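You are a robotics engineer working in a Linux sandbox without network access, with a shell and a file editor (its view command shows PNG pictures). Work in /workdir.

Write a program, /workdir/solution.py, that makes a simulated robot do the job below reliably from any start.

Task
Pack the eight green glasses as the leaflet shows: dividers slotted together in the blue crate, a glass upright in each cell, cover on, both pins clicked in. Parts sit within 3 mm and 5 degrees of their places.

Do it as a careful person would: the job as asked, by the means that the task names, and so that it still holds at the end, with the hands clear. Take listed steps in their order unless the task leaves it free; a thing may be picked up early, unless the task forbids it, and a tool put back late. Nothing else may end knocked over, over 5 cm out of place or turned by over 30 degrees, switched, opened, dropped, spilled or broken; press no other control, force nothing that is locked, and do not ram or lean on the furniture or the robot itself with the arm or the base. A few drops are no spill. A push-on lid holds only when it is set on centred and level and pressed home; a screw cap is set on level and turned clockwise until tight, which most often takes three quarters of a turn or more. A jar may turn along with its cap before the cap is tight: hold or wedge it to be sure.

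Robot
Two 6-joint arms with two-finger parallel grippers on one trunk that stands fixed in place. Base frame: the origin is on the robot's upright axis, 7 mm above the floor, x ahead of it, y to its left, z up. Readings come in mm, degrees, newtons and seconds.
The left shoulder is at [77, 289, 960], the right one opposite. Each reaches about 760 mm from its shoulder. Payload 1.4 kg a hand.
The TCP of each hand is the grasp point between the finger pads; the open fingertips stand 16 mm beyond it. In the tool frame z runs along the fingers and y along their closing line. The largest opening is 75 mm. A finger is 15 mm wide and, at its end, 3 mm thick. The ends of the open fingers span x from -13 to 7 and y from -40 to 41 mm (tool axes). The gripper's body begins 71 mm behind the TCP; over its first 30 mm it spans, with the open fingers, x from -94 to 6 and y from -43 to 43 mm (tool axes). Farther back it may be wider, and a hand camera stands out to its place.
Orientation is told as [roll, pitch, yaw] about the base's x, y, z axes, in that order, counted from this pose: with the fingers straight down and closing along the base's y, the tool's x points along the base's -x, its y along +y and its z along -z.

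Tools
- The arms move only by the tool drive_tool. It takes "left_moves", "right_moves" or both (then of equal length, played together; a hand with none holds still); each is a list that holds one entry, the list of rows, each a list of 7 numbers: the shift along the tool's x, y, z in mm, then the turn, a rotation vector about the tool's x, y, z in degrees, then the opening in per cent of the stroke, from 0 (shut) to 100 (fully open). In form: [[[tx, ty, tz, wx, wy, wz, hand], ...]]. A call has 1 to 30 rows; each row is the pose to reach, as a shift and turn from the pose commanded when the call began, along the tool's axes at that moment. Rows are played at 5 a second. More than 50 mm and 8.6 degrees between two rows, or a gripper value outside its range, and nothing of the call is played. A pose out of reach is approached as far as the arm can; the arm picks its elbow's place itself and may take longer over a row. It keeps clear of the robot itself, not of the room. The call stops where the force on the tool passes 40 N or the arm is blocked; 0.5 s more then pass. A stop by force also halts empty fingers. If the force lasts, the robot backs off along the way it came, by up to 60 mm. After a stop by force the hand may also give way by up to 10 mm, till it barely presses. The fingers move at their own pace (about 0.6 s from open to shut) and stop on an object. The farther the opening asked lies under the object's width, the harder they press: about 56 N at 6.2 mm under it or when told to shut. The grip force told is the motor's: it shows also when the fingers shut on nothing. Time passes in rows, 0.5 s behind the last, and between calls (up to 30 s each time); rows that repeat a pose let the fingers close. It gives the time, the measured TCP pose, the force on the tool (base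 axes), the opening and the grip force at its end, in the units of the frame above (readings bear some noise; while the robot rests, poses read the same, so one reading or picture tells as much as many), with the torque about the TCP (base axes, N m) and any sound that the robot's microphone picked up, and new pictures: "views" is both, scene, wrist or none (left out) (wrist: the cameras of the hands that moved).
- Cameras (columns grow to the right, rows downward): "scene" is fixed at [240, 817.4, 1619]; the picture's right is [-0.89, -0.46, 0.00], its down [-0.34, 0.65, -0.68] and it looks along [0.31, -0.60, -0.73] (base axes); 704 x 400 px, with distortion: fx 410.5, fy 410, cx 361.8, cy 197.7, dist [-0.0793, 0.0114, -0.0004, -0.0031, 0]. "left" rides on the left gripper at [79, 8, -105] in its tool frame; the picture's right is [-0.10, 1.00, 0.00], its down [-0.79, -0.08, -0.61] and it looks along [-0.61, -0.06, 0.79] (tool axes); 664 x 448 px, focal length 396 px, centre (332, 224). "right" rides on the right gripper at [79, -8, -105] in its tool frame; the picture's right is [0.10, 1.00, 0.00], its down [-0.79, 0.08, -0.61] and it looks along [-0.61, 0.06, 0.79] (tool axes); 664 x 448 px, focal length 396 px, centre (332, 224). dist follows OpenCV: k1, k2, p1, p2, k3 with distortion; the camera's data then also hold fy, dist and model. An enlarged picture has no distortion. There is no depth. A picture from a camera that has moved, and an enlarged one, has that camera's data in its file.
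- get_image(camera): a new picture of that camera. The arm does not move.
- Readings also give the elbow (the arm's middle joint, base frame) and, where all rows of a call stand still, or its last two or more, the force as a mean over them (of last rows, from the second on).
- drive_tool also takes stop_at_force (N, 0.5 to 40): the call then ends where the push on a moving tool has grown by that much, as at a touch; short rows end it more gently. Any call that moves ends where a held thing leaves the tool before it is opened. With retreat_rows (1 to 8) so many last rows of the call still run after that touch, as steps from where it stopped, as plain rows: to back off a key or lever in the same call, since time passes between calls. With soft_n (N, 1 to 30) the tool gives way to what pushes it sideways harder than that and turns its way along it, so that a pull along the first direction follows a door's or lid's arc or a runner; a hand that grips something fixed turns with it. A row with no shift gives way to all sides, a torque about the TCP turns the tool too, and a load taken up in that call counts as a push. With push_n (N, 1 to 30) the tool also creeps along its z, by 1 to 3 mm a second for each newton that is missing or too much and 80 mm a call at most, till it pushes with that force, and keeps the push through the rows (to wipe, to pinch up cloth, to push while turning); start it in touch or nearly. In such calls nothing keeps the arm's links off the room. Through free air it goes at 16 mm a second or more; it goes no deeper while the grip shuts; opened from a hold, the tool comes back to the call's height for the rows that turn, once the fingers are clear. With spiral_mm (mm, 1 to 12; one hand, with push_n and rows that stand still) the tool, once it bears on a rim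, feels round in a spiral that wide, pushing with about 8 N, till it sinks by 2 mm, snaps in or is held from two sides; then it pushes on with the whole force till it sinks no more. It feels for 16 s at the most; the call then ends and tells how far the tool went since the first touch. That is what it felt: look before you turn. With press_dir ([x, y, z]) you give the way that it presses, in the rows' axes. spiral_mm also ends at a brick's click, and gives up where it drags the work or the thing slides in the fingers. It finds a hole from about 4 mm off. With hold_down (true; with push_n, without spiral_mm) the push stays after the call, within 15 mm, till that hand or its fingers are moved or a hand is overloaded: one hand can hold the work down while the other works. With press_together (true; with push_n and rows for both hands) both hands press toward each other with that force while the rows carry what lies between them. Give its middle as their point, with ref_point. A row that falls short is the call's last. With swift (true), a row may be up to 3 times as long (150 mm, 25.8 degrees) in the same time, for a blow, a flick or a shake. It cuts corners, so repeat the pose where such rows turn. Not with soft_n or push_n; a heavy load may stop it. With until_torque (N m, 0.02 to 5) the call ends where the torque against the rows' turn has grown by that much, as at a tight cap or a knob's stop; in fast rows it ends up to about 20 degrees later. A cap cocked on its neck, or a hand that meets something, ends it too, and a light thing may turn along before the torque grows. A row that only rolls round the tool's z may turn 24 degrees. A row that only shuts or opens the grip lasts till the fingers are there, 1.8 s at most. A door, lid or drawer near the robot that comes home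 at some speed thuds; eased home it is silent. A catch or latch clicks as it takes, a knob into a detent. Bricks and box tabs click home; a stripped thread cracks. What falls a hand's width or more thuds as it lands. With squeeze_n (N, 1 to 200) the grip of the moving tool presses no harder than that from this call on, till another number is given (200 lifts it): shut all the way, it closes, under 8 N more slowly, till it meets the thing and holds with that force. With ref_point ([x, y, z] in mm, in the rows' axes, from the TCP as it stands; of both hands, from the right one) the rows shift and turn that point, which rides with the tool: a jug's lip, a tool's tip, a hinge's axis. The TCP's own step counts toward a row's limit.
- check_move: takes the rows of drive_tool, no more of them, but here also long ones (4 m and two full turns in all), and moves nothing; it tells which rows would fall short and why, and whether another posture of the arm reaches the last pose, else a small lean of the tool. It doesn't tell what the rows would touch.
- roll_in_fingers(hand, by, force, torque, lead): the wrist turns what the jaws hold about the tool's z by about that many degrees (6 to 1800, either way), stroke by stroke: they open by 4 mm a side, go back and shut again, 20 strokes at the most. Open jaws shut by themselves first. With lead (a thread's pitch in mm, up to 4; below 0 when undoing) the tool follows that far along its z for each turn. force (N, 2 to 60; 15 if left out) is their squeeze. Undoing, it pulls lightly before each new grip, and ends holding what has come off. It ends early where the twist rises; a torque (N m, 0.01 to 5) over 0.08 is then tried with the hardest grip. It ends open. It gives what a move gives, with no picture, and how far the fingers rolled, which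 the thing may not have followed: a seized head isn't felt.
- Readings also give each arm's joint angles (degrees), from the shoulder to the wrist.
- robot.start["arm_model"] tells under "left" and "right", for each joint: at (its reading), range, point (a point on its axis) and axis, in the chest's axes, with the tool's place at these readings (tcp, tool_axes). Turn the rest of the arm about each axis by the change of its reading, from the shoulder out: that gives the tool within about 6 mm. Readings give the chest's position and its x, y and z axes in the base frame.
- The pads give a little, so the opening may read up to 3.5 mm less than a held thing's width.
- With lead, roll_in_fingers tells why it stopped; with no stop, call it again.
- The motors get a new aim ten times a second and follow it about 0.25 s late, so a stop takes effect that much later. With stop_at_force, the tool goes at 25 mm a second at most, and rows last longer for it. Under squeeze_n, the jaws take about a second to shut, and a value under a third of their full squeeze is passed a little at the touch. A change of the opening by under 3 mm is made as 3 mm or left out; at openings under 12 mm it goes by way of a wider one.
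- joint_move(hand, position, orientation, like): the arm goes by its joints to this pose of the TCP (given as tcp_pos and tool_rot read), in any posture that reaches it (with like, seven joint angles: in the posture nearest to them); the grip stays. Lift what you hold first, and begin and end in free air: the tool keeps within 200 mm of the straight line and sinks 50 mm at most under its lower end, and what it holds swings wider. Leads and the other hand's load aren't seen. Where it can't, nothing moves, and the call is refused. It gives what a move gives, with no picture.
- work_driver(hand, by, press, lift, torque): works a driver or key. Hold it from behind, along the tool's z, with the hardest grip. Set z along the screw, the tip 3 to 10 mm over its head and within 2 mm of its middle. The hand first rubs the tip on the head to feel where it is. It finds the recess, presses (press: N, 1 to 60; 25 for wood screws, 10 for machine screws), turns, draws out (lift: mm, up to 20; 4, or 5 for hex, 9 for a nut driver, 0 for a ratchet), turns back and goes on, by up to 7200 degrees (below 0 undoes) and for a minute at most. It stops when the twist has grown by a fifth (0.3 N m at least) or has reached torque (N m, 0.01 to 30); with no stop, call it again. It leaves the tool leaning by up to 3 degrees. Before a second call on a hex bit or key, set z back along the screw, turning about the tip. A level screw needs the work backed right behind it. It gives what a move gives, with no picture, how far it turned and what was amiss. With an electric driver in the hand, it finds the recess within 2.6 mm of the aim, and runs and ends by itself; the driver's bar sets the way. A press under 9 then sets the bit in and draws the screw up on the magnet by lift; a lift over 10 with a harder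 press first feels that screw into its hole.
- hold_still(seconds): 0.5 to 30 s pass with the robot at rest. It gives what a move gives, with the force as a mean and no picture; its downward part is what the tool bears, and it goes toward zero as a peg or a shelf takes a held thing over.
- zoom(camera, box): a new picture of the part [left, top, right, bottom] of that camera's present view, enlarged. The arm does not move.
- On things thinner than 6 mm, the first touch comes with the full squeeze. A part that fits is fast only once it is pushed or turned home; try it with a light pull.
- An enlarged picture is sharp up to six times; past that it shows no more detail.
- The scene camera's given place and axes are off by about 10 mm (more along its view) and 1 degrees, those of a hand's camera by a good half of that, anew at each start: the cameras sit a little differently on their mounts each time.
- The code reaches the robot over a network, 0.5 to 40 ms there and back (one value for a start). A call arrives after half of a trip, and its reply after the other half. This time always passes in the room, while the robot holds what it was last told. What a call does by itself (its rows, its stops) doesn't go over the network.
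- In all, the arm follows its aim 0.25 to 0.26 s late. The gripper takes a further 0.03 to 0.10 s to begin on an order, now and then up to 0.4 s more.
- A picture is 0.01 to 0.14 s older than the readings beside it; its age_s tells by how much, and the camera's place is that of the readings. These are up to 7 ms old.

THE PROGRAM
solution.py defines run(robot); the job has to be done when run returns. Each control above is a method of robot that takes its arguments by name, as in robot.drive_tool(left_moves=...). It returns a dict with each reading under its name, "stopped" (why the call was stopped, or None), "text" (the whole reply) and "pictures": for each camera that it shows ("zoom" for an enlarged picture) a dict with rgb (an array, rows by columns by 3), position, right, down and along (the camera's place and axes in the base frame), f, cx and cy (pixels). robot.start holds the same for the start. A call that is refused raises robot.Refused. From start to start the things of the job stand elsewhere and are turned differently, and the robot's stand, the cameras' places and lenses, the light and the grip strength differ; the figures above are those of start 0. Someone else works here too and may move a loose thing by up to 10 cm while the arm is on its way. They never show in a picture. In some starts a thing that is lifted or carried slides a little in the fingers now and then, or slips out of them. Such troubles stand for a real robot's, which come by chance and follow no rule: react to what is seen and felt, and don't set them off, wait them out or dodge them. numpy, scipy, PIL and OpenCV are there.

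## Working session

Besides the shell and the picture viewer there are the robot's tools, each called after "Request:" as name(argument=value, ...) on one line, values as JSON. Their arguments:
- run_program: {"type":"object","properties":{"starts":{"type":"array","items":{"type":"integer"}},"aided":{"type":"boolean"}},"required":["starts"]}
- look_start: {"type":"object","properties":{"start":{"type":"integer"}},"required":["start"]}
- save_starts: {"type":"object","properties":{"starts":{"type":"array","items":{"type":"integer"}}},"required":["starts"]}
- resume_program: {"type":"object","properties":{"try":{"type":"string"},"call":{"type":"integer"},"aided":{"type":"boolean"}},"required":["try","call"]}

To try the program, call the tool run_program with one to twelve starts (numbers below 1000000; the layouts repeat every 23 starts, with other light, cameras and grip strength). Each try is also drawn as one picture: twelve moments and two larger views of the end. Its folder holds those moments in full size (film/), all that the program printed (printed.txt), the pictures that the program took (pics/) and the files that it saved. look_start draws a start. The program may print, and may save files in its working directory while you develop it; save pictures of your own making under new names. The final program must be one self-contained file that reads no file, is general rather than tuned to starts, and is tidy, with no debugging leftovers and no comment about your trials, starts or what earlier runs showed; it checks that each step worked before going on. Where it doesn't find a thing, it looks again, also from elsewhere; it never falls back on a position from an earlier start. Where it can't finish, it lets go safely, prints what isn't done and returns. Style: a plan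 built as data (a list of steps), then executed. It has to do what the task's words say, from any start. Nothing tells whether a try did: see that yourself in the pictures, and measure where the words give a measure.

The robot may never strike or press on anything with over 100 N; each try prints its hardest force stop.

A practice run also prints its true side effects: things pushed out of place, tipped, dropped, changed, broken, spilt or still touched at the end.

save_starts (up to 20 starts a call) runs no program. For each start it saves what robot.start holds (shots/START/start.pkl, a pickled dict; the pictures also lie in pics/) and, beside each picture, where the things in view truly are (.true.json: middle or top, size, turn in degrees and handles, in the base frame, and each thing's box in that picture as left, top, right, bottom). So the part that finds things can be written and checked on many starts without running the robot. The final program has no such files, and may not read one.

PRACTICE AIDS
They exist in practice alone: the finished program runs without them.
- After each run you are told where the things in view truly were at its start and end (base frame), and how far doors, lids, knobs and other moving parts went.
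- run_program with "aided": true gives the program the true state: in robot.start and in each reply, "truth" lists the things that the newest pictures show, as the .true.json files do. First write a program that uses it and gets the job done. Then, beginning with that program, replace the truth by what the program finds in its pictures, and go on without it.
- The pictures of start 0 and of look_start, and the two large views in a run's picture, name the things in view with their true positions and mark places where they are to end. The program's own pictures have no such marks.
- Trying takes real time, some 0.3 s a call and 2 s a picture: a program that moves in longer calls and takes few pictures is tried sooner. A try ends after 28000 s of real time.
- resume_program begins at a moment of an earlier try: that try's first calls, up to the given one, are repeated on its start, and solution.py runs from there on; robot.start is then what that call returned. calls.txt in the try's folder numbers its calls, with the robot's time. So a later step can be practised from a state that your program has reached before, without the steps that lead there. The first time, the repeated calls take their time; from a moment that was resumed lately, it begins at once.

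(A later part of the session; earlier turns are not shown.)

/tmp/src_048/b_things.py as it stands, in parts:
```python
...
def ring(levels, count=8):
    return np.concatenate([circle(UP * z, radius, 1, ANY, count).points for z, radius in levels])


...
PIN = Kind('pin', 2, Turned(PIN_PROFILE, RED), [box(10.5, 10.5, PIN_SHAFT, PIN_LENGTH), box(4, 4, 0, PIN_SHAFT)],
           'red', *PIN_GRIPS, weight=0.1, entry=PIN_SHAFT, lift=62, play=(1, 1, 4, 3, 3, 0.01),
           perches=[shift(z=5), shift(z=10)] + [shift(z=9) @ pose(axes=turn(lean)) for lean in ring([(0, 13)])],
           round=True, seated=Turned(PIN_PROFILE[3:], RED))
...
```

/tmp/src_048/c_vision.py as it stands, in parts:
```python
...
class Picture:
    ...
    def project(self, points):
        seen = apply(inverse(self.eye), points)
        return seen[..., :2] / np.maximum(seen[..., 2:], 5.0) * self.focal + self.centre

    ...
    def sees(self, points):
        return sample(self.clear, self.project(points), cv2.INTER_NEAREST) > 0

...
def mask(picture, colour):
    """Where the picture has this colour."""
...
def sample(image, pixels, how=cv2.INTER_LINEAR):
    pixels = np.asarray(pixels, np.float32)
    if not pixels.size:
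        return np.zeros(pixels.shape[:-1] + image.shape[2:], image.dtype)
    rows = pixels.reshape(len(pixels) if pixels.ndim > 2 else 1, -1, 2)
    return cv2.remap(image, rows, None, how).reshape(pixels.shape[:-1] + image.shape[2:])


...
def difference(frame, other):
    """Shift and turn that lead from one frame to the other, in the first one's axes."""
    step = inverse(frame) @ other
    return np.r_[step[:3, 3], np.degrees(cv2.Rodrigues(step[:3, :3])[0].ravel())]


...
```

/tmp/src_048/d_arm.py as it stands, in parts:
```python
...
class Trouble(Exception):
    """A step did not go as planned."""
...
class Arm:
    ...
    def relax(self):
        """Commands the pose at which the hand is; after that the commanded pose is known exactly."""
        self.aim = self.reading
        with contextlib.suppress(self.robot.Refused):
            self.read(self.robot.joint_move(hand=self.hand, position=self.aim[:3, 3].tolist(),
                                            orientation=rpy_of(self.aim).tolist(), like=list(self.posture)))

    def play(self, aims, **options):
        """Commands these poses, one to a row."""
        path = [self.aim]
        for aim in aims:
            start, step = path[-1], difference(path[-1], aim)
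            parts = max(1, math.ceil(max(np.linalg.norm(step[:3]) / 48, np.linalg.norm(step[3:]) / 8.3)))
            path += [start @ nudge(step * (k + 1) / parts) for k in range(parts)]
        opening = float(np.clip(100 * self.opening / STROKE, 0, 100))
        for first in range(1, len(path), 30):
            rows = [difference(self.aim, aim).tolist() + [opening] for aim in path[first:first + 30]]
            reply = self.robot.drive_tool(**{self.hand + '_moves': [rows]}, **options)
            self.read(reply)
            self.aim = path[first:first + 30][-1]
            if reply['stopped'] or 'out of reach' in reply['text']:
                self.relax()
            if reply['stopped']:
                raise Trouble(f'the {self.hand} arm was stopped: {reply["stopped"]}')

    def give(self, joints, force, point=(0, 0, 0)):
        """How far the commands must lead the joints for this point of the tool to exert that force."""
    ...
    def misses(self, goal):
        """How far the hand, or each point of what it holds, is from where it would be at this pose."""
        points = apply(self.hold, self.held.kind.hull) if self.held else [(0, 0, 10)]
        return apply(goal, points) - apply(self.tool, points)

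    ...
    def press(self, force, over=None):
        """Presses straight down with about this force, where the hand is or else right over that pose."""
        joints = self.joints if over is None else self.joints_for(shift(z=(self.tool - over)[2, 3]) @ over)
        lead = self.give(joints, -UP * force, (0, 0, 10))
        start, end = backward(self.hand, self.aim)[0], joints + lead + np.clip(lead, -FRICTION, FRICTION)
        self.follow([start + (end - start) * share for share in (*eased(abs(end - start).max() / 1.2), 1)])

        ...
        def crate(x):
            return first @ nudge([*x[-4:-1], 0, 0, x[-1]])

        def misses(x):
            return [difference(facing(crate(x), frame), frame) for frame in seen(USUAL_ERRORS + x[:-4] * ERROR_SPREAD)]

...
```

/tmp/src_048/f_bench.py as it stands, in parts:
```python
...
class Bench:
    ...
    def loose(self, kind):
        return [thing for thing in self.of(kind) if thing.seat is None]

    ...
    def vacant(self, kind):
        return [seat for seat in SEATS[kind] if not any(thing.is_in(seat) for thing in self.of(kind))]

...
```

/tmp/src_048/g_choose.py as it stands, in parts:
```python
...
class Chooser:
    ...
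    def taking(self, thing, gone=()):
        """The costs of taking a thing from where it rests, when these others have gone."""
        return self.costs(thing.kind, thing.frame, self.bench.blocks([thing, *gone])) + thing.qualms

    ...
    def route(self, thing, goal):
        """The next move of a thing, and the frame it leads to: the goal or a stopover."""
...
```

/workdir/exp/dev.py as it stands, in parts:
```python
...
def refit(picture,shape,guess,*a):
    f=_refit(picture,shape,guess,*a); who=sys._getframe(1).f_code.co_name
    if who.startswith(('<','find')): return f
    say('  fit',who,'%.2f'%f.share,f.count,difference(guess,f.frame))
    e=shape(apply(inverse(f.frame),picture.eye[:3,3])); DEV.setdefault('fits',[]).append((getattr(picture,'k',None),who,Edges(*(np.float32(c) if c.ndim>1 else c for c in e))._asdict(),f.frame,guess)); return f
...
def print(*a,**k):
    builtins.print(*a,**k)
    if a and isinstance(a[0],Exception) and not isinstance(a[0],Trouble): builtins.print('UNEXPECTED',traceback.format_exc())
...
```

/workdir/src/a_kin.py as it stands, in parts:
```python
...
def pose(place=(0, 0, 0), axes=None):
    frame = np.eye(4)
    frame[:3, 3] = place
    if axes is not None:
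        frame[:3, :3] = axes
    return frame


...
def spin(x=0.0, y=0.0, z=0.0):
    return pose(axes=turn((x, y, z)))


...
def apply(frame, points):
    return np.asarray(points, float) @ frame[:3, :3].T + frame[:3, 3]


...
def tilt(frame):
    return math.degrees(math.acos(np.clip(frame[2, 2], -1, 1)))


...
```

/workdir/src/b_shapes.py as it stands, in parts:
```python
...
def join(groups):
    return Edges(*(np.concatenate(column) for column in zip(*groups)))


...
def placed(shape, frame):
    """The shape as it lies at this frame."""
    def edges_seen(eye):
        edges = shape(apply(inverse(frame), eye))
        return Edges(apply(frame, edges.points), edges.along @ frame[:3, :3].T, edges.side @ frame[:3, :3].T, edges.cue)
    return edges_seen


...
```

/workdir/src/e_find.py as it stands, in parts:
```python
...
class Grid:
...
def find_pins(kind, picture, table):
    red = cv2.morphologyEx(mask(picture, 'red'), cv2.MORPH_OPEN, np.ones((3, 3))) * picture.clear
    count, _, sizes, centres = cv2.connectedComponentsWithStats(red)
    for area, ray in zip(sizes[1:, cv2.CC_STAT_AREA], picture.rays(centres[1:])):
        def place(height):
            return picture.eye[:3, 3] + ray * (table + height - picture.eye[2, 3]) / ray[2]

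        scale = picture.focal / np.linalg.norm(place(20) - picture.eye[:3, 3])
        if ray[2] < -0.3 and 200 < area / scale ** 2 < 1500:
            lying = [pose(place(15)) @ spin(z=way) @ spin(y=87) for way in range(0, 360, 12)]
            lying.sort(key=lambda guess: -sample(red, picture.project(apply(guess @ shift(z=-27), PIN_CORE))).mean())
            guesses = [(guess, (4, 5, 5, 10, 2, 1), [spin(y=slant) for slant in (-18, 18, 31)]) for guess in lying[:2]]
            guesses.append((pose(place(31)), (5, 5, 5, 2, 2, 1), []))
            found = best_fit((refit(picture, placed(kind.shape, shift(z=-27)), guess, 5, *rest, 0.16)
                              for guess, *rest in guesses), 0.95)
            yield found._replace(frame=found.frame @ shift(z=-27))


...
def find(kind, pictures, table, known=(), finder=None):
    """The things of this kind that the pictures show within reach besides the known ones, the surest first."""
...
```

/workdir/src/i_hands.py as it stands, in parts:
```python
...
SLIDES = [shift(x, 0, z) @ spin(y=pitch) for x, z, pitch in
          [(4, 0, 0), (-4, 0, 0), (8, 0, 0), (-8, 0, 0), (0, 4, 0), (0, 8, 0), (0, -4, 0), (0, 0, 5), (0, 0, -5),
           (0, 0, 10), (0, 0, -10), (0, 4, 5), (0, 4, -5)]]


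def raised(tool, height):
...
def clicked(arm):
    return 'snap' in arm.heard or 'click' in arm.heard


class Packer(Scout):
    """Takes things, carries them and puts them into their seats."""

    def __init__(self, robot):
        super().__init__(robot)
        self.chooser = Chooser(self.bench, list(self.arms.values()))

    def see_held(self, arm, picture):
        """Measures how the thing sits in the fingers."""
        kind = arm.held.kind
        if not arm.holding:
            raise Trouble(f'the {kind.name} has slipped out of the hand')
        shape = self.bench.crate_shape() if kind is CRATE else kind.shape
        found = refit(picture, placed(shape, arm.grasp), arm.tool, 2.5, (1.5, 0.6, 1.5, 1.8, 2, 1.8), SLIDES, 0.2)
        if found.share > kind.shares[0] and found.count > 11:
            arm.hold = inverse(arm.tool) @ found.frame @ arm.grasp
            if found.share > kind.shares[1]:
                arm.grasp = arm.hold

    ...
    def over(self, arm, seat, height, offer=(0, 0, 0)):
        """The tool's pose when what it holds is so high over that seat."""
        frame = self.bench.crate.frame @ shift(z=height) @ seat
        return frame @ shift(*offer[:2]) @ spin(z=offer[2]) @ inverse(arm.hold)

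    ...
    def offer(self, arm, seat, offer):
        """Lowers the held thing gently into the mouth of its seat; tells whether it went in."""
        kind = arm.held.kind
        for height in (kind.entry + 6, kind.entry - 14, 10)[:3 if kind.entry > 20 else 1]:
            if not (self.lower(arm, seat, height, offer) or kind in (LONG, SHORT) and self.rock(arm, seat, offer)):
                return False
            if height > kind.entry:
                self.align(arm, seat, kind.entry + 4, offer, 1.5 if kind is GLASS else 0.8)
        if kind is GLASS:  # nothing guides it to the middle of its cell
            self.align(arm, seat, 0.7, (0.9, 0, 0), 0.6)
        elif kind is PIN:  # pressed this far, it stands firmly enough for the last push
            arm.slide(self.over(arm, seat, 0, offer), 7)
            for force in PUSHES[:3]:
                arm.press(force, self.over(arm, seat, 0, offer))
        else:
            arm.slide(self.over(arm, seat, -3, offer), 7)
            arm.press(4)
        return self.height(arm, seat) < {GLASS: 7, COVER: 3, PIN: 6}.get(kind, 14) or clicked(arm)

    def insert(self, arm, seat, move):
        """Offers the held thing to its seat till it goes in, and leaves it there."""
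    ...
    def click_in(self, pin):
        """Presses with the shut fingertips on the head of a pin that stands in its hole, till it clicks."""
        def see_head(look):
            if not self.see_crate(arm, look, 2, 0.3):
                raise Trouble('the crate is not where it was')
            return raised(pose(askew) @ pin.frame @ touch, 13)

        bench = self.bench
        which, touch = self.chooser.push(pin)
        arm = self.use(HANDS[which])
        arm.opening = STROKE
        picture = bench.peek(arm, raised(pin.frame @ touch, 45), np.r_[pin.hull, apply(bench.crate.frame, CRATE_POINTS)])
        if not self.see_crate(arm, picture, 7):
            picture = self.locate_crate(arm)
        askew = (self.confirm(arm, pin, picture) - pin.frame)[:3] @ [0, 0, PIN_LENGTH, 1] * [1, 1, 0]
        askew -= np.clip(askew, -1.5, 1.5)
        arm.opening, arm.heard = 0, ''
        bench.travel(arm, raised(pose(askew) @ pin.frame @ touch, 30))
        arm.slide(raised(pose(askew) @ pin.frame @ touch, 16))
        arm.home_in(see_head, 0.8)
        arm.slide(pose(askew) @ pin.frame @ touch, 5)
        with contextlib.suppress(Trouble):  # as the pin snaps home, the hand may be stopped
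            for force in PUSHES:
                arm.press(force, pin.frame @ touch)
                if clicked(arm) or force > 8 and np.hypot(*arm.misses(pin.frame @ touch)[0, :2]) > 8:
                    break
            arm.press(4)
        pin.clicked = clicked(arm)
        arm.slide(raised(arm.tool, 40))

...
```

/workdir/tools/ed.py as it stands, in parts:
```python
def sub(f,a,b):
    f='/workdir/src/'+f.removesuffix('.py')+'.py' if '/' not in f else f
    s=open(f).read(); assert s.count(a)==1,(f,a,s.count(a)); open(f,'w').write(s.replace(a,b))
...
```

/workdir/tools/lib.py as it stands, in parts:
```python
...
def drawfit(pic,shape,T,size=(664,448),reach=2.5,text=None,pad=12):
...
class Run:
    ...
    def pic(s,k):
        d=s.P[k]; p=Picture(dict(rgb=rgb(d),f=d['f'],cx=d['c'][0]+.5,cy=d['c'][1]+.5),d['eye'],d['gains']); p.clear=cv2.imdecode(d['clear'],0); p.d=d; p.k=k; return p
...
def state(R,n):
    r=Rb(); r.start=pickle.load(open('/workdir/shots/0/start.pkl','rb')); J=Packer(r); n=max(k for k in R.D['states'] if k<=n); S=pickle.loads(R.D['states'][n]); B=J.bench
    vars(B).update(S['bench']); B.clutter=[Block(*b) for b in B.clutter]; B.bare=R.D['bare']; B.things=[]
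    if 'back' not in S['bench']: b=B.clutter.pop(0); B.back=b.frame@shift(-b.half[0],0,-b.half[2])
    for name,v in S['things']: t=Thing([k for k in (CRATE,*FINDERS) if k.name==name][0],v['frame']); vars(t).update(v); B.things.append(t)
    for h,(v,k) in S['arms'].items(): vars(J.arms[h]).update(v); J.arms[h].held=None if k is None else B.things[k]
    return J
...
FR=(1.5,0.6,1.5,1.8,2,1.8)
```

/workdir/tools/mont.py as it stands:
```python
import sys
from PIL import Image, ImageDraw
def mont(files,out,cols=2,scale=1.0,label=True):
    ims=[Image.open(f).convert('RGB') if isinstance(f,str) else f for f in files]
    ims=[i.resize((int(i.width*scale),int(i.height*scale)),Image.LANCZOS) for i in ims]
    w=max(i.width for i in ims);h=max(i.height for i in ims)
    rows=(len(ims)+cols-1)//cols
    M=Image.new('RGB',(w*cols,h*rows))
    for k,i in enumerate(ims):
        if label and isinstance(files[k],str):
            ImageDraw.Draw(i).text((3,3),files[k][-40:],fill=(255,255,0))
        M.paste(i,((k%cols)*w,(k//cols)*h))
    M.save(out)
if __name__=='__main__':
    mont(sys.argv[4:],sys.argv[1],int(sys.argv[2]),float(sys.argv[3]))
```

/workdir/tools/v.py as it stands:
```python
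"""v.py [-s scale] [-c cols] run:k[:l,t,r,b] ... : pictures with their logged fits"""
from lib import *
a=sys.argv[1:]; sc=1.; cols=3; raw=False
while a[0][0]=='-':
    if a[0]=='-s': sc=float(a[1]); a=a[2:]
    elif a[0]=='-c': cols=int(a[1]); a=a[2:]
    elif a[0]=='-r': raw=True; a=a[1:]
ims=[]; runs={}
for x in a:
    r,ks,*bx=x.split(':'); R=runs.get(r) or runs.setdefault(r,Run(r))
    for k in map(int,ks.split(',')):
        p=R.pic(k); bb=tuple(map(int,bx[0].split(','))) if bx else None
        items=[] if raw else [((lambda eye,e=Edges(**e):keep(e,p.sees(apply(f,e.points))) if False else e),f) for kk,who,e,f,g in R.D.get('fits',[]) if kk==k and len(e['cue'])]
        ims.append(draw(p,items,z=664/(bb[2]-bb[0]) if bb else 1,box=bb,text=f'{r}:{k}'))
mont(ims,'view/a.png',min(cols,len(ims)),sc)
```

```bash
cd /workdir && cat > /tmp/t.py <<'EOF'
import sys,re; sys.path.insert(0,'/workdir/tools')
from lib import *
# shares of held pins in all recent runs
for d in sorted(glob.glob('runs/04[2-9]*')+glob.glob('runs/052*')):
    if not os.path.exists(d+'/out.txt'): continue
    out=[];pin=False
    for l in open(d+'/out.txt'):
        if 'TAKE' in l:
            pin=' pin ' in l
            if pin: out.append('|g'+l.split()[-1])
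        if pin and 'fit see_held' in l: out.append(l.split('see_held')[1].split()[0].lstrip('0'))
    s=' '.join(out)
    for part in s.split('|')[1:]:
        w=part.split()
        if w[1:] and min(map(float,w[1:]))<.86: print(d[5:],part[:150])
EOF
python3 /tmp/t.py; grep -n "PIN_PROFILE" -A2 src/b_shapes.py | head; grep -n "class Turned" -A32 src/b_shapes.py
```

```text
044_start11 g15 .85 1.00 .81 .85 
044_start11 g18 .83 1.00 .96 .96
044_start26 g15 .48 1.00 .79 .62 
044_start26 g15 1.00 1.00 .81 .96
044_start29 g15 1.00 1.00 .88 .78 .93 .73 .74 .85 .93 .79 .78 1.00 .88 .96 .85 .74 
044_start29 g15 .65 1.00 .82 .89
044_start56 g15 1.00 1.00 .75 .71
044_start58 g20 .91 .87 .76 .80 .79 
044_start58 g15 .96 1.00 .69 .83
044_start59 g16 .79 .90 .84 .74 
044_start61 g18 .94 .86 .94 .97 .92 .89 .84 .92 .97 .97 1.00 1.00 .94 .91 1.00 .94 .97 .97 .92 .94 .91 .97 .91 .94 .86 .94 .83 .88 
044_start61 g37 .88 .76 
044_start62 g15 .75 1.00 .86 .90
045_start26 g15 .64 .96 .86 .90 
045_start46 g16 .93 .94 .81 .82 .75 .73 
045_start54 g15 .97 1.00 .75 .88 .81
045_start55 g18 .70 .86 .96 .96 
045_start55 g8 .85 .89 
045_start64 g15 .92 1.00 .79 .75 
045_start64 g15 1.00 1.00 .80 .73
045_start65 g15 1.00 .96 .81 .92 1.00 .75 .92 
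045_start65 g4 .83 .97 1.00
045_start70 g1 .74 .91 .91 .93 
045_start73 g1 .79 1.00 1.00 .94 
049_start101 g18 .81 .96 .97 .97 
049_start101 g15 1.00 1.00 1.00 .82 .86
049_start102 g15 1.00 .96 .88 .85 .78 .79 
049_start102 g15 1.00 1.00 .85 .71 .88 .81
049_start103 g15 .90 1.00 .69 .77 
049_start103 g18 .96 .71 1.00 .93 .96
049_start105 g16 .75 .94 .97 .84 
049_start105 g19 .88 1.00 .82 1.00 1.00
049_start106 g15 1.00 1.00 .74 .78 
049_start106 g15 1.00 .96 .88 .77
049_start107 g15 1.00 .93 .69 .86 
049_start107 g15 1.00 1.00 .62 .75
049_start108 g16 1.00 .93 .59 .46
049_start109 g15 .57 1.00 .96 .92 .96 
049_start109 g18 .68 .97 .97 .97 .97
049_start110 g15 .90 1.00 .72 .72
049_start111 g15 1.00 .96 .71 .83 
052_start104 g20 .89 .89 .86 .86 .89 .92 .82 .86 .78 .87 .89 .88 .79 .76 .88 .79 .91 .97 .94 
052_start112 g20 .93 .90 .79 .55 .83 .75 
052_start112 g15 1.00 1.00 .62 .83
052_start113 g1 .80 .90 .96 1.00 
052_start113 g13 .65 .97 
052_start114 g15 .66 .61 .62 .65 .65 .70 
052_start115 g16 .93 .93 .60 .70 .67 
052_start115 g15 .96 .75 .75 .86
052_start116 g1 .77 1.00 .95 .86 .95 
052_start117 g15 1.00 1.00 .83 .74 .70 
052_start117 g15 1.00 1.00 .64 .62 .77
052_start118 g15 .48 1.00 .76 .93 .86 
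052_start118 g15 1.00 1.00 .79 .93
052_start119 g1 .96 .86 .86 .84 
052_start120 g0 .95 .98 .74 .60 .98 .52 .69 .98 .90 .57 .62 .66 .62 .64 .88 .88 
052_start120 g0 .95 .97 .72 .71 .97 .70 .68 .60
052_start121 g15 .96 .97 .76 .86 
052_start121 g15 .72 .96 1.00
196:PIN_PROFILE = [(0, 2.75), (1.9, 3.95), (16.3, 3.95), (16.31, 9.5), (20, 9.5), (22.9, 7.95), (34.3, 7.95),
197-               (38.6, 10.55), (41.5, 10.55), (42.4, 9.8)]
198-PIN_SHAFT, PIN_LENGTH = 16.3, 42.4
133:class Turned:
134-    """The silhouette of an opaque body with a (z, radius) profile."""
135-
136-    def __init__(self, profile, cue):
137-        self.profile, self.cue = np.array(profile, float), cue
138-        self.rings = join([circle(UP * z, r, -1, cue, int(r * 4)) for z, r in profile])
139-
140-    def __call__(self, eye):
141-        groups = [self.rings]
142-        for low, high in zip(self.profile[:-1], self.profile[1:]):
143-            groups += limbs(low, high, eye, self.cue, 1.5) if high[0] - low[0] > 1 else []
144-        edges = join(groups)
145-        depths = np.array([0.7, 1.5, 2.5, 4, 6, 8, 11, 14, 18, 22, 27, 32, 38])
146-        passed = edges.points[:, None] + unit(eye - edges.points)[:, None] * np.r_[depths, -depths][:, None]
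147-        inside = np.hypot(passed[..., 0], passed[..., 1]) < np.interp(passed[..., 2], *self.profile.T, 0, 0) - 0.08
148-        return keep(edges, ~inside.any(1))
149-
150-
151-# The crate's frame is at the middle of its underside, x along its length.
152-CRATE_LENGTH, CRATE_BODY, CRATE_WIDTH = 165.5, 135.5, 67.3
153-INNER_LENGTH, INNER_WIDTH, LIP = 126.4, 58.4, 2.2
154-FLOOR, FLANGE_LOW, LEDGE, CRATE_TOP = 4.0, 24.2, 36.0, 46.0
155-HOLE, PITCH = 152.4, 64.0
156-
157-
158-def crate_shapes():
159-    flange = mirrored(join([
160-        line((CRATE_LENGTH, 0, LEDGE), (CRATE_LENGTH, CRATE_WIDTH - 2, LEDGE), UP, ANY),
161-        line((CRATE_BODY + 2, CRATE_WIDTH, LEDGE), (CRATE_LENGTH - 2, CRATE_WIDTH, LEDGE), UP, ANY, 3),
162-        line((CRATE_LENGTH, 0, FLANGE_LOW), (CRATE_LENGTH, CRATE_WIDTH - 2, FLANGE_LOW), UP, ANY, 8),
163-        line((CRATE_BODY + 2, CRATE_WIDTH, FLANGE_LOW), (CRATE_LENGTH - 2, CRATE_WIDTH, FLANGE_LOW), UP, ANY, 6),
164-        line((CRATE_LENGTH, CRATE_WIDTH, FLANGE_LOW + 2), (CRATE_LENGTH, CRATE_WIDTH, LEDGE - 2), UP, ANY)]), 0, 1)
165-    holes = mirrored(circle(np.array([HOLE, 0, LEDGE]), 4.25, 1, BRIGHT, 12), 0)
```

```bash
cd /workdir && cat > tools/t_pin.py <<'EOF'
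"""held pins: does a wider search change the result?"""
from lib import *
WIDE=SLIDES+[spin(y=p) for p in (-16,16,-23,23,-32,32)]
def go(d):
    R=Run(d); out=[]
    for k,who,e,f,g in R.D.get('fits',[]):
        if who!='see_held' or R.P[k]['held']!='pin': continue
        p=R.pic(k); hold=p.d['hold']; shape=placed(PIN.shape,hold)
        a=refit(p,shape,p.d['tool'],2.5,FR,SLIDES,.2)
        if a.share>.77: continue
        b=refit(p,shape,p.d['tool'],2.5,FR,WIDE,.2)
        X=apply(a.frame@hold,ring([(18,7.5),(3,2)],12)); v=p.sees(X); red=sample(mask(p,'red'),p.project(X))[v].mean()
        out.append('%s:%d a %.2f/%d red %.2f'%(d[5:],k,a.share,a.count,red)+('  b %.2f/%d %s'%(b.share,b.count,difference(a.frame,b.frame)) if b.share!=a.share else ''))
    return out
from multiprocessing import Pool
with Pool(6) as P:
    for o in P.map(go,[d for a in sys.argv[1:] for d in sorted(glob.glob(f'runs/{a}*'))]):
        for l in o:
            if ' b ' in l or 'red 1.00' not in l: print(l)
EOF
python3 tools/t_pin.py 052 049 045 044
```

```text
052_start112:210 a 0.55/23 red 0.41
052_start112:229 a 0.62/15 red 0.83
052_start113:217 a 0.65/35 red 0.67
052_start114:194 a 0.66/21 red 0.21  b 1.00/34 [-3.51  0.29 -1.81 -0.45 22.93 -0.08]
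052_start114:195 a 0.38/12 red 0.25
052_start114:197 a 0.68/21 red 0.58
052_start114:198 a 0.58/15 red 0.50
052_start114:199 a 0.58/15 red 0.46
052_start115:197 a 0.60/18 red 0.96
052_start115:198 a 0.70/21 red 0.96
052_start115:199 a 0.67/20 red 0.96
052_start115:214 a 0.75/21 red 0.82
052_start117:239 a 0.74/17 red 0.83
052_start117:240 a 0.70/16 red 0.79
052_start117:257 a 0.64/16 red 0.64
052_start117:258 a 0.62/16 red 0.77
052_start118:201 a 0.48/14 red 0.33
052_start118:203 a 0.76/22 red 0.79
052_start120:204 a 0.74/31 red 0.27
052_start120:205 a 0.60/25 red 0.27
052_start120:207 a 0.52/22 red 0.27
052_start120:208 a 0.69/29 red 0.27
052_start120:211 a 0.57/24 red 0.23
052_start120:212 a 0.62/26 red 0.23
052_start120:213 a 0.66/27 red 0.27
052_start120:214 a 0.62/26 red 0.23
052_start120:215 a 0.64/27 red 0.23
052_start120:228 a 0.72/28 red 0.42
052_start120:229 a 0.71/27 red 0.33
052_start120:231 a 0.70/28 red 0.30
052_start120:232 a 0.68/27 red 0.26
052_start120:233 a 0.60/24 red 0.30
052_start121:192 a 0.76/22 red 0.79
052_start121:203 a 0.72/21 red 0.54
049_start103:204 a 0.69/20 red 0.91
049_start103:205 a 0.77/23 red 0.91
049_start103:225 a 0.71/17 red 0.83
049_start105:195 a 0.75/24 red 0.29
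049_start106:219 a 0.74/17 red 0.88
049_start106:245 a 0.77/20 red 0.54
049_start107:203 a 0.69/18 red 0.82
049_start107:221 a 0.62/15 red 0.83
049_start107:222 a 0.75/18 red 0.88
049_start109:207 a 0.57/17 red 0.58
049_start109:227 a 0.68/19 red 0.92
049_start110:236 a 0.72/21 red 0.75
049_start110:237 a 0.72/21 red 0.75
049_start111:188 a 0.71/17 red 0.83
045_start26:194 a 0.64/16 red 0.46
045_start46:211 a 0.75/24 red 0.96
045_start54:220 a 0.75/21 red 0.77
045_start64:212 a 0.75/18 red 0.79
045_start65:223 a 0.75/18 red 0.79
044_start26:281 a 0.50/13 red 0.33  b 0.84/27 [-3.26 -0.08  1.03 -0.2  16.88 -0.42]
044_start26:284 a 0.71/17 red 0.71
044_start29:278 a 0.73/19 red 0.75
044_start29:283 a 0.74/20 red 0.71
044_start29:288 a 0.73/19 red 0.79
044_start29:304 a 0.65/17 red 0.33
044_start56:207 a 0.71/20 red 0.88
044_start56:208 a 0.71/20 red 0.83
044_start58:179 a 0.76/29 red 0.95
044_start58:200 a 0.69/20 red 0.73
044_start59:193 a 0.68/19 red 0.79
044_start61:230 a 0.41/12 red 0.88  b 0.70/19 [-2.34 -0.12 -0.05  0.32 16.81  0.26]
044_start61:250 a 0.76/22 red 0.92
044_start61:254 a 0.74/20 red 0.92
044_start61:256 a 0.69/20 red 0.96
044_start61:257 a 0.76/22 red 0.96
044_start61:267 a 0.76/60 red 0.88
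044_start62:212 a 0.75/21 red 0.38
```

```bash
cd /workdir && grep -h "offer -> True" runs/04[4-9]*/out.txt runs/052*/out.txt | awk '{print $NF}' | sort -n | head -8 | tr '\n' ' '; grep -A1 "p281\]   fit see_held" runs/044_start26/out.txt; grep -A1 "p230\]   fit see_held" runs/044_start61/out.txt; python3 tools/v.py -r runs/044_start26:281,282:232,140,432,275 runs/044_start61:230:232,140,432,275 114:204,205,209
```

```text
-12.3 -8.3 -7.5 -5.6 -5.2 -4.7 -4.2 -3.9 [1020 1198s p281]   fit see_held 0.48 13 [ 1.   0.3 -0.1 -0.1 -1.   0.3]
[1020 1198s p281] see_held -> width 19.1 true-est [ 5.7  2.6 -0.7] yaw 13.5 tilt 87/88.7
[824 1172s p230]   fit see_held 0.94 30 [-2.3  0.3  2.3 -0.8  5.5 -0.4]
[824 1172s p230] see_held -> width 19.7 true-est [ 9.3 -1.6  3.3] yaw -17.2 tilt 87/82.1
```

View /workdir/view/a.png

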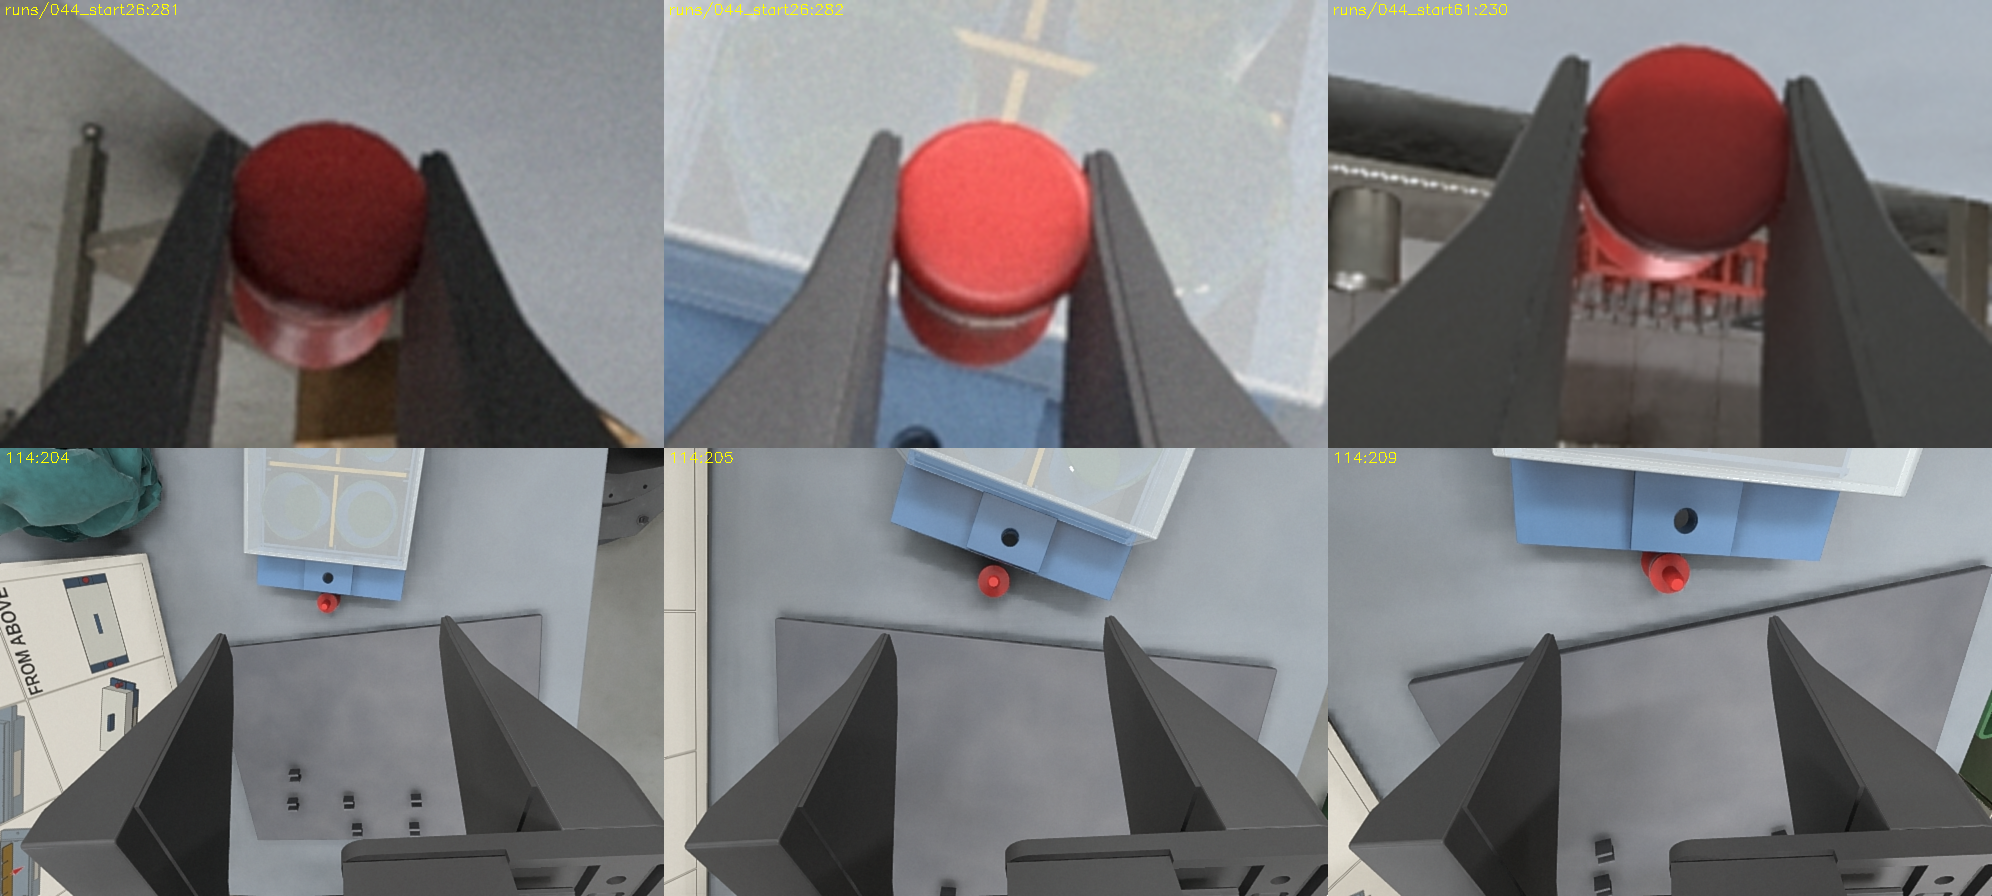

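```bash
cd /workdir && grep -B3 -E "offer -> True.* -([5-9]|4\.[2-9])" runs/04[4-9]*/out.txt runs/052*/out.txt | cut -c1-140; sed -i "s/R.P\[k\]\['held'\]!='pin'/R.P[k]['held']!=K.name/; s/placed(PIN.shape/placed(K.shape/; s/^WIDE=/K=eval(os.environ.get('K','PIN'))\nWIDE=/; s/if ' b ' in l or 'red 1.00' not in l/if ' b ' in l/" tools/t_pin.py; K=GLASS python3 tools/t_pin.py 052 049 045 044
```

```text
runs/044_start59/out.txt-[646 913s p193]   fit see_crate 0.86 86 [ 0.2 -0.1  0.1 -0.  -0.2  0.1]
runs/044_start59/out.txt-[649 919s p193] press -> 8 [400.8  46.1 801.6] [-0.3, 0.5, 6.5]
runs/044_start59/out.txt-[650 920s p193] press -> 12 [400.7  46.  798.5] [0.3, 1.5, 11.8]
runs/044_start59/out.txt:[650 920s p193] offer -> True (0, 0, 0) -7.5
--
runs/049_start101/out.txt-[688 942s p209]   fit see_crate 0.72 76 [ 0.1  0.1 -0.1  0.   0.1 -0. ]
runs/049_start101/out.txt-[691 948s p209] press -> 8 [ 344.3 -237.8  818.9] [0.9, 1.6, 5.0]
runs/049_start101/out.txt-[692 949s p209] press -> 12 [ 345.  -238.1  814.7] [2.3, -2.2, 12.3]
runs/049_start101/out.txt:[692 949s p209] offer -> True (0, 0, 0) -5.2
--
runs/049_start105/out.txt-[674 920s p198]   fit see_crate 0.78 101 [ 0.2  0.   0.3 -0.  -0.1  0. ]
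runs/049_start105/out.txt-[677 926s p198] press -> 8 [421.7  44.  797. ] [1.4, 1.8, 7.3]
runs/049_start105/out.txt-[678 928s p198] press -> 12 [421.7  43.7 792.5] [-1.1, 0.2, 11.2]
runs/049_start105/out.txt:[678 928s p198] offer -> True (0, 0, 0) -8.3
--
runs/049_start108/out.txt-[732 973s p211]   fit see_crate 0.83 100 [-0.1 -0.5  0.8  0.1  0.4  0.2]
runs/049_start108/out.txt-[735 979s p211] press -> 8 [426.1  19.  803.8] [0.9, 0.8, 6.6]
runs/049_start108/out.txt-[736 981s p211] press -> 12 [426.1  18.9 800.7] [-2.2, 0.2, 13.5]
runs/049_start108/out.txt:[736 981s p211] offer -> True (0, 0, 0) -4.2
--
runs/052_start118/out.txt-[722 960s p224] press -> 8 [410.5 179.1 801.4] [0.8, -0.2, 6.7]
runs/052_start118/out.txt-[723 962s p224] TEXT drive_tool None heard: snap
runs/052_start118/out.txt-[723 962s p224] press -> 12 [410.7 179.8 797. ] [-0.4, -1.3, 12.4]
runs/052_start118/out.txt:[723 962s p224] offer -> True (0, 0, 0) -4.7
--
runs/052_start121/out.txt-[625 876s p193] press -> 8 [389.6 173.2 811. ] [-0.4, -1.3, 7.4]
runs/052_start121/out.txt-[626 877s p193] TEXT drive_tool None heard: snap
runs/052_start121/out.txt-[626 877s p193] press -> 12 [390.1 173.7 805.3] [-1.2, -0.7, 10.8]
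runs/052_start121/out.txt:[626 877s p193] offer -> True (0, 0, 0) -5.6
```

```bash
cd /workdir && cat > /tmp/e.py <<'EOF'
import sys; sys.path.insert(0,'/workdir/tools')
from ed import *
sub('src/d_arm.py', '''            if reply['stopped'] or 'out of reach' in reply['text']:
                self.relax()
            if reply['stopped']:
                raise Trouble(f'the {self.hand} arm was stopped: {reply["stopped"]}')
''','''            if reply['stopped'] or 'out of reach' in reply['text']:
                self.relax()
                if reply['stopped']:
                    raise Trouble(f'the {self.hand} arm was stopped: {reply["stopped"]}')
                break
''')
sub('src/i_hands.py', '''(0, 0, 10), (0, 0, -10), (0, 4, 5), (0, 4, -5)]]
''','''(0, 0, 10), (0, 0, -10), (0, 4, 5), (0, 4, -5)]]
SWINGS = [spin(y=sign * pitch) for pitch in (16, 23, 32) for sign in (1, -1)]  # a round thing is held at two points only
''')
sub('src/i_hands.py', '''        found = refit(picture, placed(shape, arm.grasp), arm.tool, 2.5, (1.5, 0.6, 1.5, 1.8, 2, 1.8), SLIDES, 0.2)
''','''        found = refit(picture, placed(shape, arm.grasp), arm.tool, 2.5, (1.5, 0.6, 1.5, 1.8, 2, 1.8),
                      SLIDES + SWINGS if kind.round else SLIDES, 0.2)
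''')
sub('src/i_hands.py', '''                arm.press(force, self.over(arm, seat, 0, offer))
        else:''','''                arm.press(force, self.over(arm, seat, 0, offer))
                if skidded(arm, self.over(arm, seat, 0, offer)) and not clicked(arm):
                    return False
        else:''')
sub('src/i_hands.py', '''force > 8 and np.hypot(*arm.misses(pin.frame @ touch)[0, :2]) > 8:''','''force > 8 and skidded(arm, pin.frame @ touch):''')
sub('src/i_hands.py', '''class Packer(Scout):''','''def skidded(arm, goal):
    return np.hypot(*arm.misses(goal).mean(0)[:2]) > 8


class Packer(Scout):''')
sub('src/e_find.py', '''            guesses.append((pose(place(31)), (5, 5, 5, 2, 2, 1), []))
''','''            guesses += [(pose(place(height)) @ spin(y=lean), (5, 5, 5, 2, 2, 1), []) for height, lean in ((31, 0), (17, 180))]
''')
EOF
python3 /tmp/e.py; cat > /tmp/t.py <<'EOF'
import sys; sys.path.insert(0,'/workdir/tools')
from lib import *
R=Run('114'); J=state(R,686); B=J.bench
for k in range(200,226):
    p=R.pic(k)
    print(k,[('%.2f/%d'%(f.share,f.count),apply(f.frame,PIN.middle),'%.0f'%tilt(f.frame)) for f in find_pins(PIN,p,B.table) if f.frame[1,3]>150])
pin=B.loose(PIN)[0]; pin.frame=find(PIN,[R.pic(207)],B.table)[0].frame; print(pin.middle,tilt(pin.frame))
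t=J.chooser.taking(pin); print(t.min((0,1)))
m,f=J.chooser.route(pin,B.crate.frame@B.vacant(PIN)[0]); print(m,f)
EOF
python3 /tmp/t.py
```

```text
200 [('0.77/51', array([519.65, 246.93, 760.58]), '179')]
201 [('0.87/59', array([519.88, 248.25, 756.41]), '180')]
202 [('0.68/43', array([521.59, 251.68, 763.67]), '1')]
203 [('0.89/51', array([520.8 , 245.28, 754.17]), '3')]
204 [('0.69/44', array([519.42, 246.66, 758.35]), '180')]
205 [('0.57/24', array([519.29, 246.04, 761.68]), '0')]
206 [('0.66/47', array([519.52, 248.42, 760.3 ]), '179')]
207 [('0.63/41', array([520.26, 252.12, 757.22]), '2')]
208 [('0.54/38', array([518.8 , 247.77, 757.95]), '179')]
209 [('0.64/45', array([518.01, 248.89, 756.6 ]), '179')]
210 [('0.63/32', array([519.  , 246.78, 760.94]), '0')]
211 [('0.33/23', array([520.99, 252.84, 756.49]), '179')]
212 [('0.67/45', array([519.55, 248.37, 757.19]), '178')]
213 [('0.52/36', array([517.19, 248.22, 755.64]), '178')]
214 [('0.69/48', array([518.1 , 246.91, 759.5 ]), '179')]
215 [('0.74/43', array([519.36, 247.47, 758.41]), '179')]
216 [('0.65/42', array([518.42, 247.95, 759.42]), '179')]
217 [('0.78/53', array([519.2 , 248.26, 757.76]), '178')]
218 [('0.60/40', array([518.83, 249.06, 757.89]), '179')]
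219 [('0.58/37', array([521.19, 253.03, 761.1 ]), '1')]
220 [('0.38/35', array([519.46, 253.1 , 756.99]), '106')]
221 []
222 [('0.66/46', array([518.16, 248.77, 755.83]), '179')]
223 [('0.57/24', array([518.96, 246.16, 763.68]), '0')]
224 [('0.67/47', array([519.37, 248.19, 760.55]), '179')]
225 [('0.69/47', array([518.97, 247.87, 757.36]), '180')]
[520.26 252.12 757.22] 2.487880416147797
[  1.2    1.5    1.92   2.34   2.68   6.54 100.   100.   100.   100.   100.   100.   100.   100.   100.     3.8  100.   100.     2.73   3.15   1.32   1.48 101.5  101.5  101.5  101.5  101.5  101.5
 101.5  101.5  101.5  101.5  101.5  101.5  102.   102.   102.   102.   102.  ]
Move(cost=np.float64(2.839752417110417), arm=np.int64(0), twin=np.int64(28), grip=np.int64(20), goal_twin=np.int64(0)) [[  0.08  -1.     0.01 514.93]
 [  1.     0.08  -0.01 221.9 ]
 [  0.01   0.01   1.   760.13]
 [  0.     0.     0.     1.  ]]
```

```bash
cd /workdir && cat > /tmp/e.py <<'EOF'
import sys; sys.path.insert(0,'/workdir/tools')
from ed import *
sub('src/e_find.py', '''            guesses += [(pose(place(height)) @ spin(y=lean), (5, 5, 5, 2, 2, 1), []) for height, lean in ((31, 0), (17, 180))]
''','''            guesses.append((pose(place(31)), (5, 5, 5, 2, 2, 1), []))
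            guesses.append((pose(place(17)) @ spin(y=180), (5, 5, 5, 4, 4, 1), [spin(*lean) for lean in ring([(0, 16)])]))
''')
EOF
python3 /tmp/e.py; grep -n "^def spin" -A3 src/a_kin.py; python3 /tmp/t.py
```

```text
30:def spin(x=0.0, y=0.0, z=0.0):
31-    return pose(axes=turn((x, y, z)))
32-
33-
200 [('0.81/50', array([519.62, 246.98, 760.09]), '179')]
201 [('0.84/57', array([519.77, 248.19, 756.7 ]), '179')]
202 [('0.68/41', array([519.81, 248.3 , 758.89]), '175')]
203 [('0.89/51', array([520.8 , 245.28, 754.17]), '3')]
204 [('0.70/45', array([519.4 , 246.69, 758.35]), '179')]
205 [('0.57/24', array([519.29, 246.04, 761.68]), '0')]
206 [('0.65/45', array([519.52, 248.4 , 760.31]), '179')]
207 [('0.63/41', array([520.26, 252.12, 757.22]), '2')]
208 [('0.53/38', array([518.79, 247.87, 757.87]), '179')]
209 [('0.64/45', array([518.08, 248.76, 756.95]), '179')]
210 [('0.63/32', array([519.  , 246.78, 760.94]), '0')]
211 [('0.32/22', array([520.96, 252.52, 756.83]), '179')]
212 [('0.67/44', array([519.17, 248.3 , 758.22]), '178')]
213 [('0.62/41', array([517.91, 249.56, 759.64]), '176')]
214 [('0.70/49', array([518.16, 246.73, 760.07]), '179')]
215 [('0.72/42', array([519.24, 247.37, 758.97]), '178')]
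216 [('0.60/41', array([518.49, 247.42, 763.31]), '178')]
217 [('0.78/54', array([518.95, 248.22, 758.34]), '178')]
218 [('0.61/41', array([518.85, 249.12, 757.82]), '179')]
219 [('0.58/37', array([521.19, 253.03, 761.1 ]), '1')]
220 [('0.38/35', array([519.46, 253.1 , 756.99]), '106')]
221 []
222 [('0.66/46', array([518.13, 248.82, 755.7 ]), '179')]
223 [('0.57/24', array([518.96, 246.16, 763.68]), '0')]
224 [('0.67/47', array([519.4 , 248.16, 760.47]), '179')]
225 [('0.69/47', array([518.99, 247.92, 757.26]), '180')]
[520.26 252.12 757.22] 2.487880416147797
[  1.2    1.5    1.92   2.34   2.68   6.54 100.   100.   100.   100.   100.   100.   100.   100.   100.     3.8  100.   100.     2.73   3.15   1.32   1.48 101.5  101.5  101.5  101.5  101.5  101.5
 101.5  101.5  101.5  101.5  101.5  101.5  102.   102.   102.   102.   102.  ]
Move(cost=np.float64(2.839752417110417), arm=np.int64(0), twin=np.int64(28), grip=np.int64(20), goal_twin=np.int64(0)) [[  0.08  -1.     0.01 514.93]
 [  1.     0.08  -0.01 221.9 ]
 [  0.01   0.01   1.   760.13]
 [  0.     0.     0.     1.  ]]
```

```bash
cd /workdir && cat > /tmp/t2.py <<'EOF'
import sys; sys.path.insert(0,'/workdir/tools')
from lib import *
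R=Run('114'); J=state(R,686); B=J.bench; ims=[]
for k in (200,203,205,207,209,212):
    p=R.pic(k); print([(t['centre'],t['tilt']) for t in p.d['truth'] if 'pin' in t['name']])
    f=[f for f in find_pins(PIN,p,B.table) if f.frame[1,3]>150][0]
    ims.append(drawfit(p,PIN.shape,f.frame,(500,400),text=str(k),pad=25))
mont(ims,'view/a.png',3,1)
EOF
python3 /tmp/t2.py; sed -n 84,120p src/c_vision.py
```

```text
[([489.0, -85.0, 783.0], 1), ([519.0, 243.0, 758.0], 180)]
[([489.0, -85.0, 783.0], 1), ([519.0, 243.0, 758.0], 180)]
[([489.0, -85.0, 783.0], 1), ([519.0, 243.0, 758.0], 180)]
[([489.0, -85.0, 783.0], 1), ([519.0, 243.0, 758.0], 180)]
[([489.0, -85.0, 783.0], 1), ([519.0, 243.0, 758.0], 180)]
[([489.0, -85.0, 783.0], 1), ([519.0, 243.0, 758.0], 180)]

    Gives the points whose edge was found, its pixel, normal and cue there, and how many were sought.
    """
    edges = shape(apply(inverse(frame), picture.eye[:3, 3]))
    edges = keep(edges, picture.sees(apply(frame, edges.points)))
    if len(edges.cue) < 4:
        return None
    pixels = picture.project(apply(frame, edges.points))
    along = unit(picture.project(apply(frame, edges.points + 0.1 * edges.along)) - pixels)
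    normal = along[:, ::-1] * [-1, 1]
    normal[((picture.project(apply(frame, edges.points + 0.1 * edges.side)) - pixels) * normal).sum(1) < 0] *= -1
    rim = int(np.clip(3.6 * picture.focal / np.linalg.norm(apply(frame, edges.points[0]) - picture.eye[:3, 3]), 4, 14))
    offsets = np.arange(-round(2 * reach) - rim, round(2 * reach) + rim + 1) / 2
    spots = pixels[:, None] + normal[:, None] * offsets[:, None]
    profile = sum(picture.colours(spots + k * along[:, None]) for k in (-1.2, 0, 1.2)) / 3

    level = profile[..., :3].mean((1, 2), keepdims=True) + 1
    profile[..., :3] = (profile[..., :3] / level) ** 2.2 * level / 2.2  # blur is even only in linear light

    def moved(by):
        return profile[:, rim + by:profile.shape[1] - rim + by]

    step = moved(2) - moved(-2)
    strength = np.einsum('nmc,nc->nm', step, CUE_WEIGHTS[edges.cue])
    strength[edges.cue == ANY] = np.linalg.norm(step[edges.cue == ANY, :, :3], axis=2)
    if RIM in edges.cue:
        core = np.mean([moved(k) for k in range(-(rim // 3), rim // 3 + 1)], 0)
        strength[edges.cue == RIM] = (core - (moved(rim) + moved(-rim)) / 2)[edges.cue == RIM, :, 3]
    offsets = offsets[rim:-rim]
    middle = strength[:, 1:-1]
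    peaks = (middle >= strength[:, :-2]) & (middle > strength[:, 2:]) & (middle > 7)
    outside = moved(-4)[:, 1:-1]  # a silhouette hardly has the thing's own colour there
    peaks &= (edges.cue != RED)[:, None] | (outside[..., 0] < 3 * outside[..., 1])
    merit = np.sqrt(np.where(peaks, middle, 0)) * np.exp(-0.5 * (offsets[1:-1] / reach) ** 2)
    merit /= 1 + (edges.cue == YELLOW)[:, None] * (np.maximum(outside @ CUE_WEIGHTS[YELLOW], 0) / 15) ** 2
    found = np.flatnonzero(peaks.any(1))
    best = merit[found].argmax(1) + 1
```

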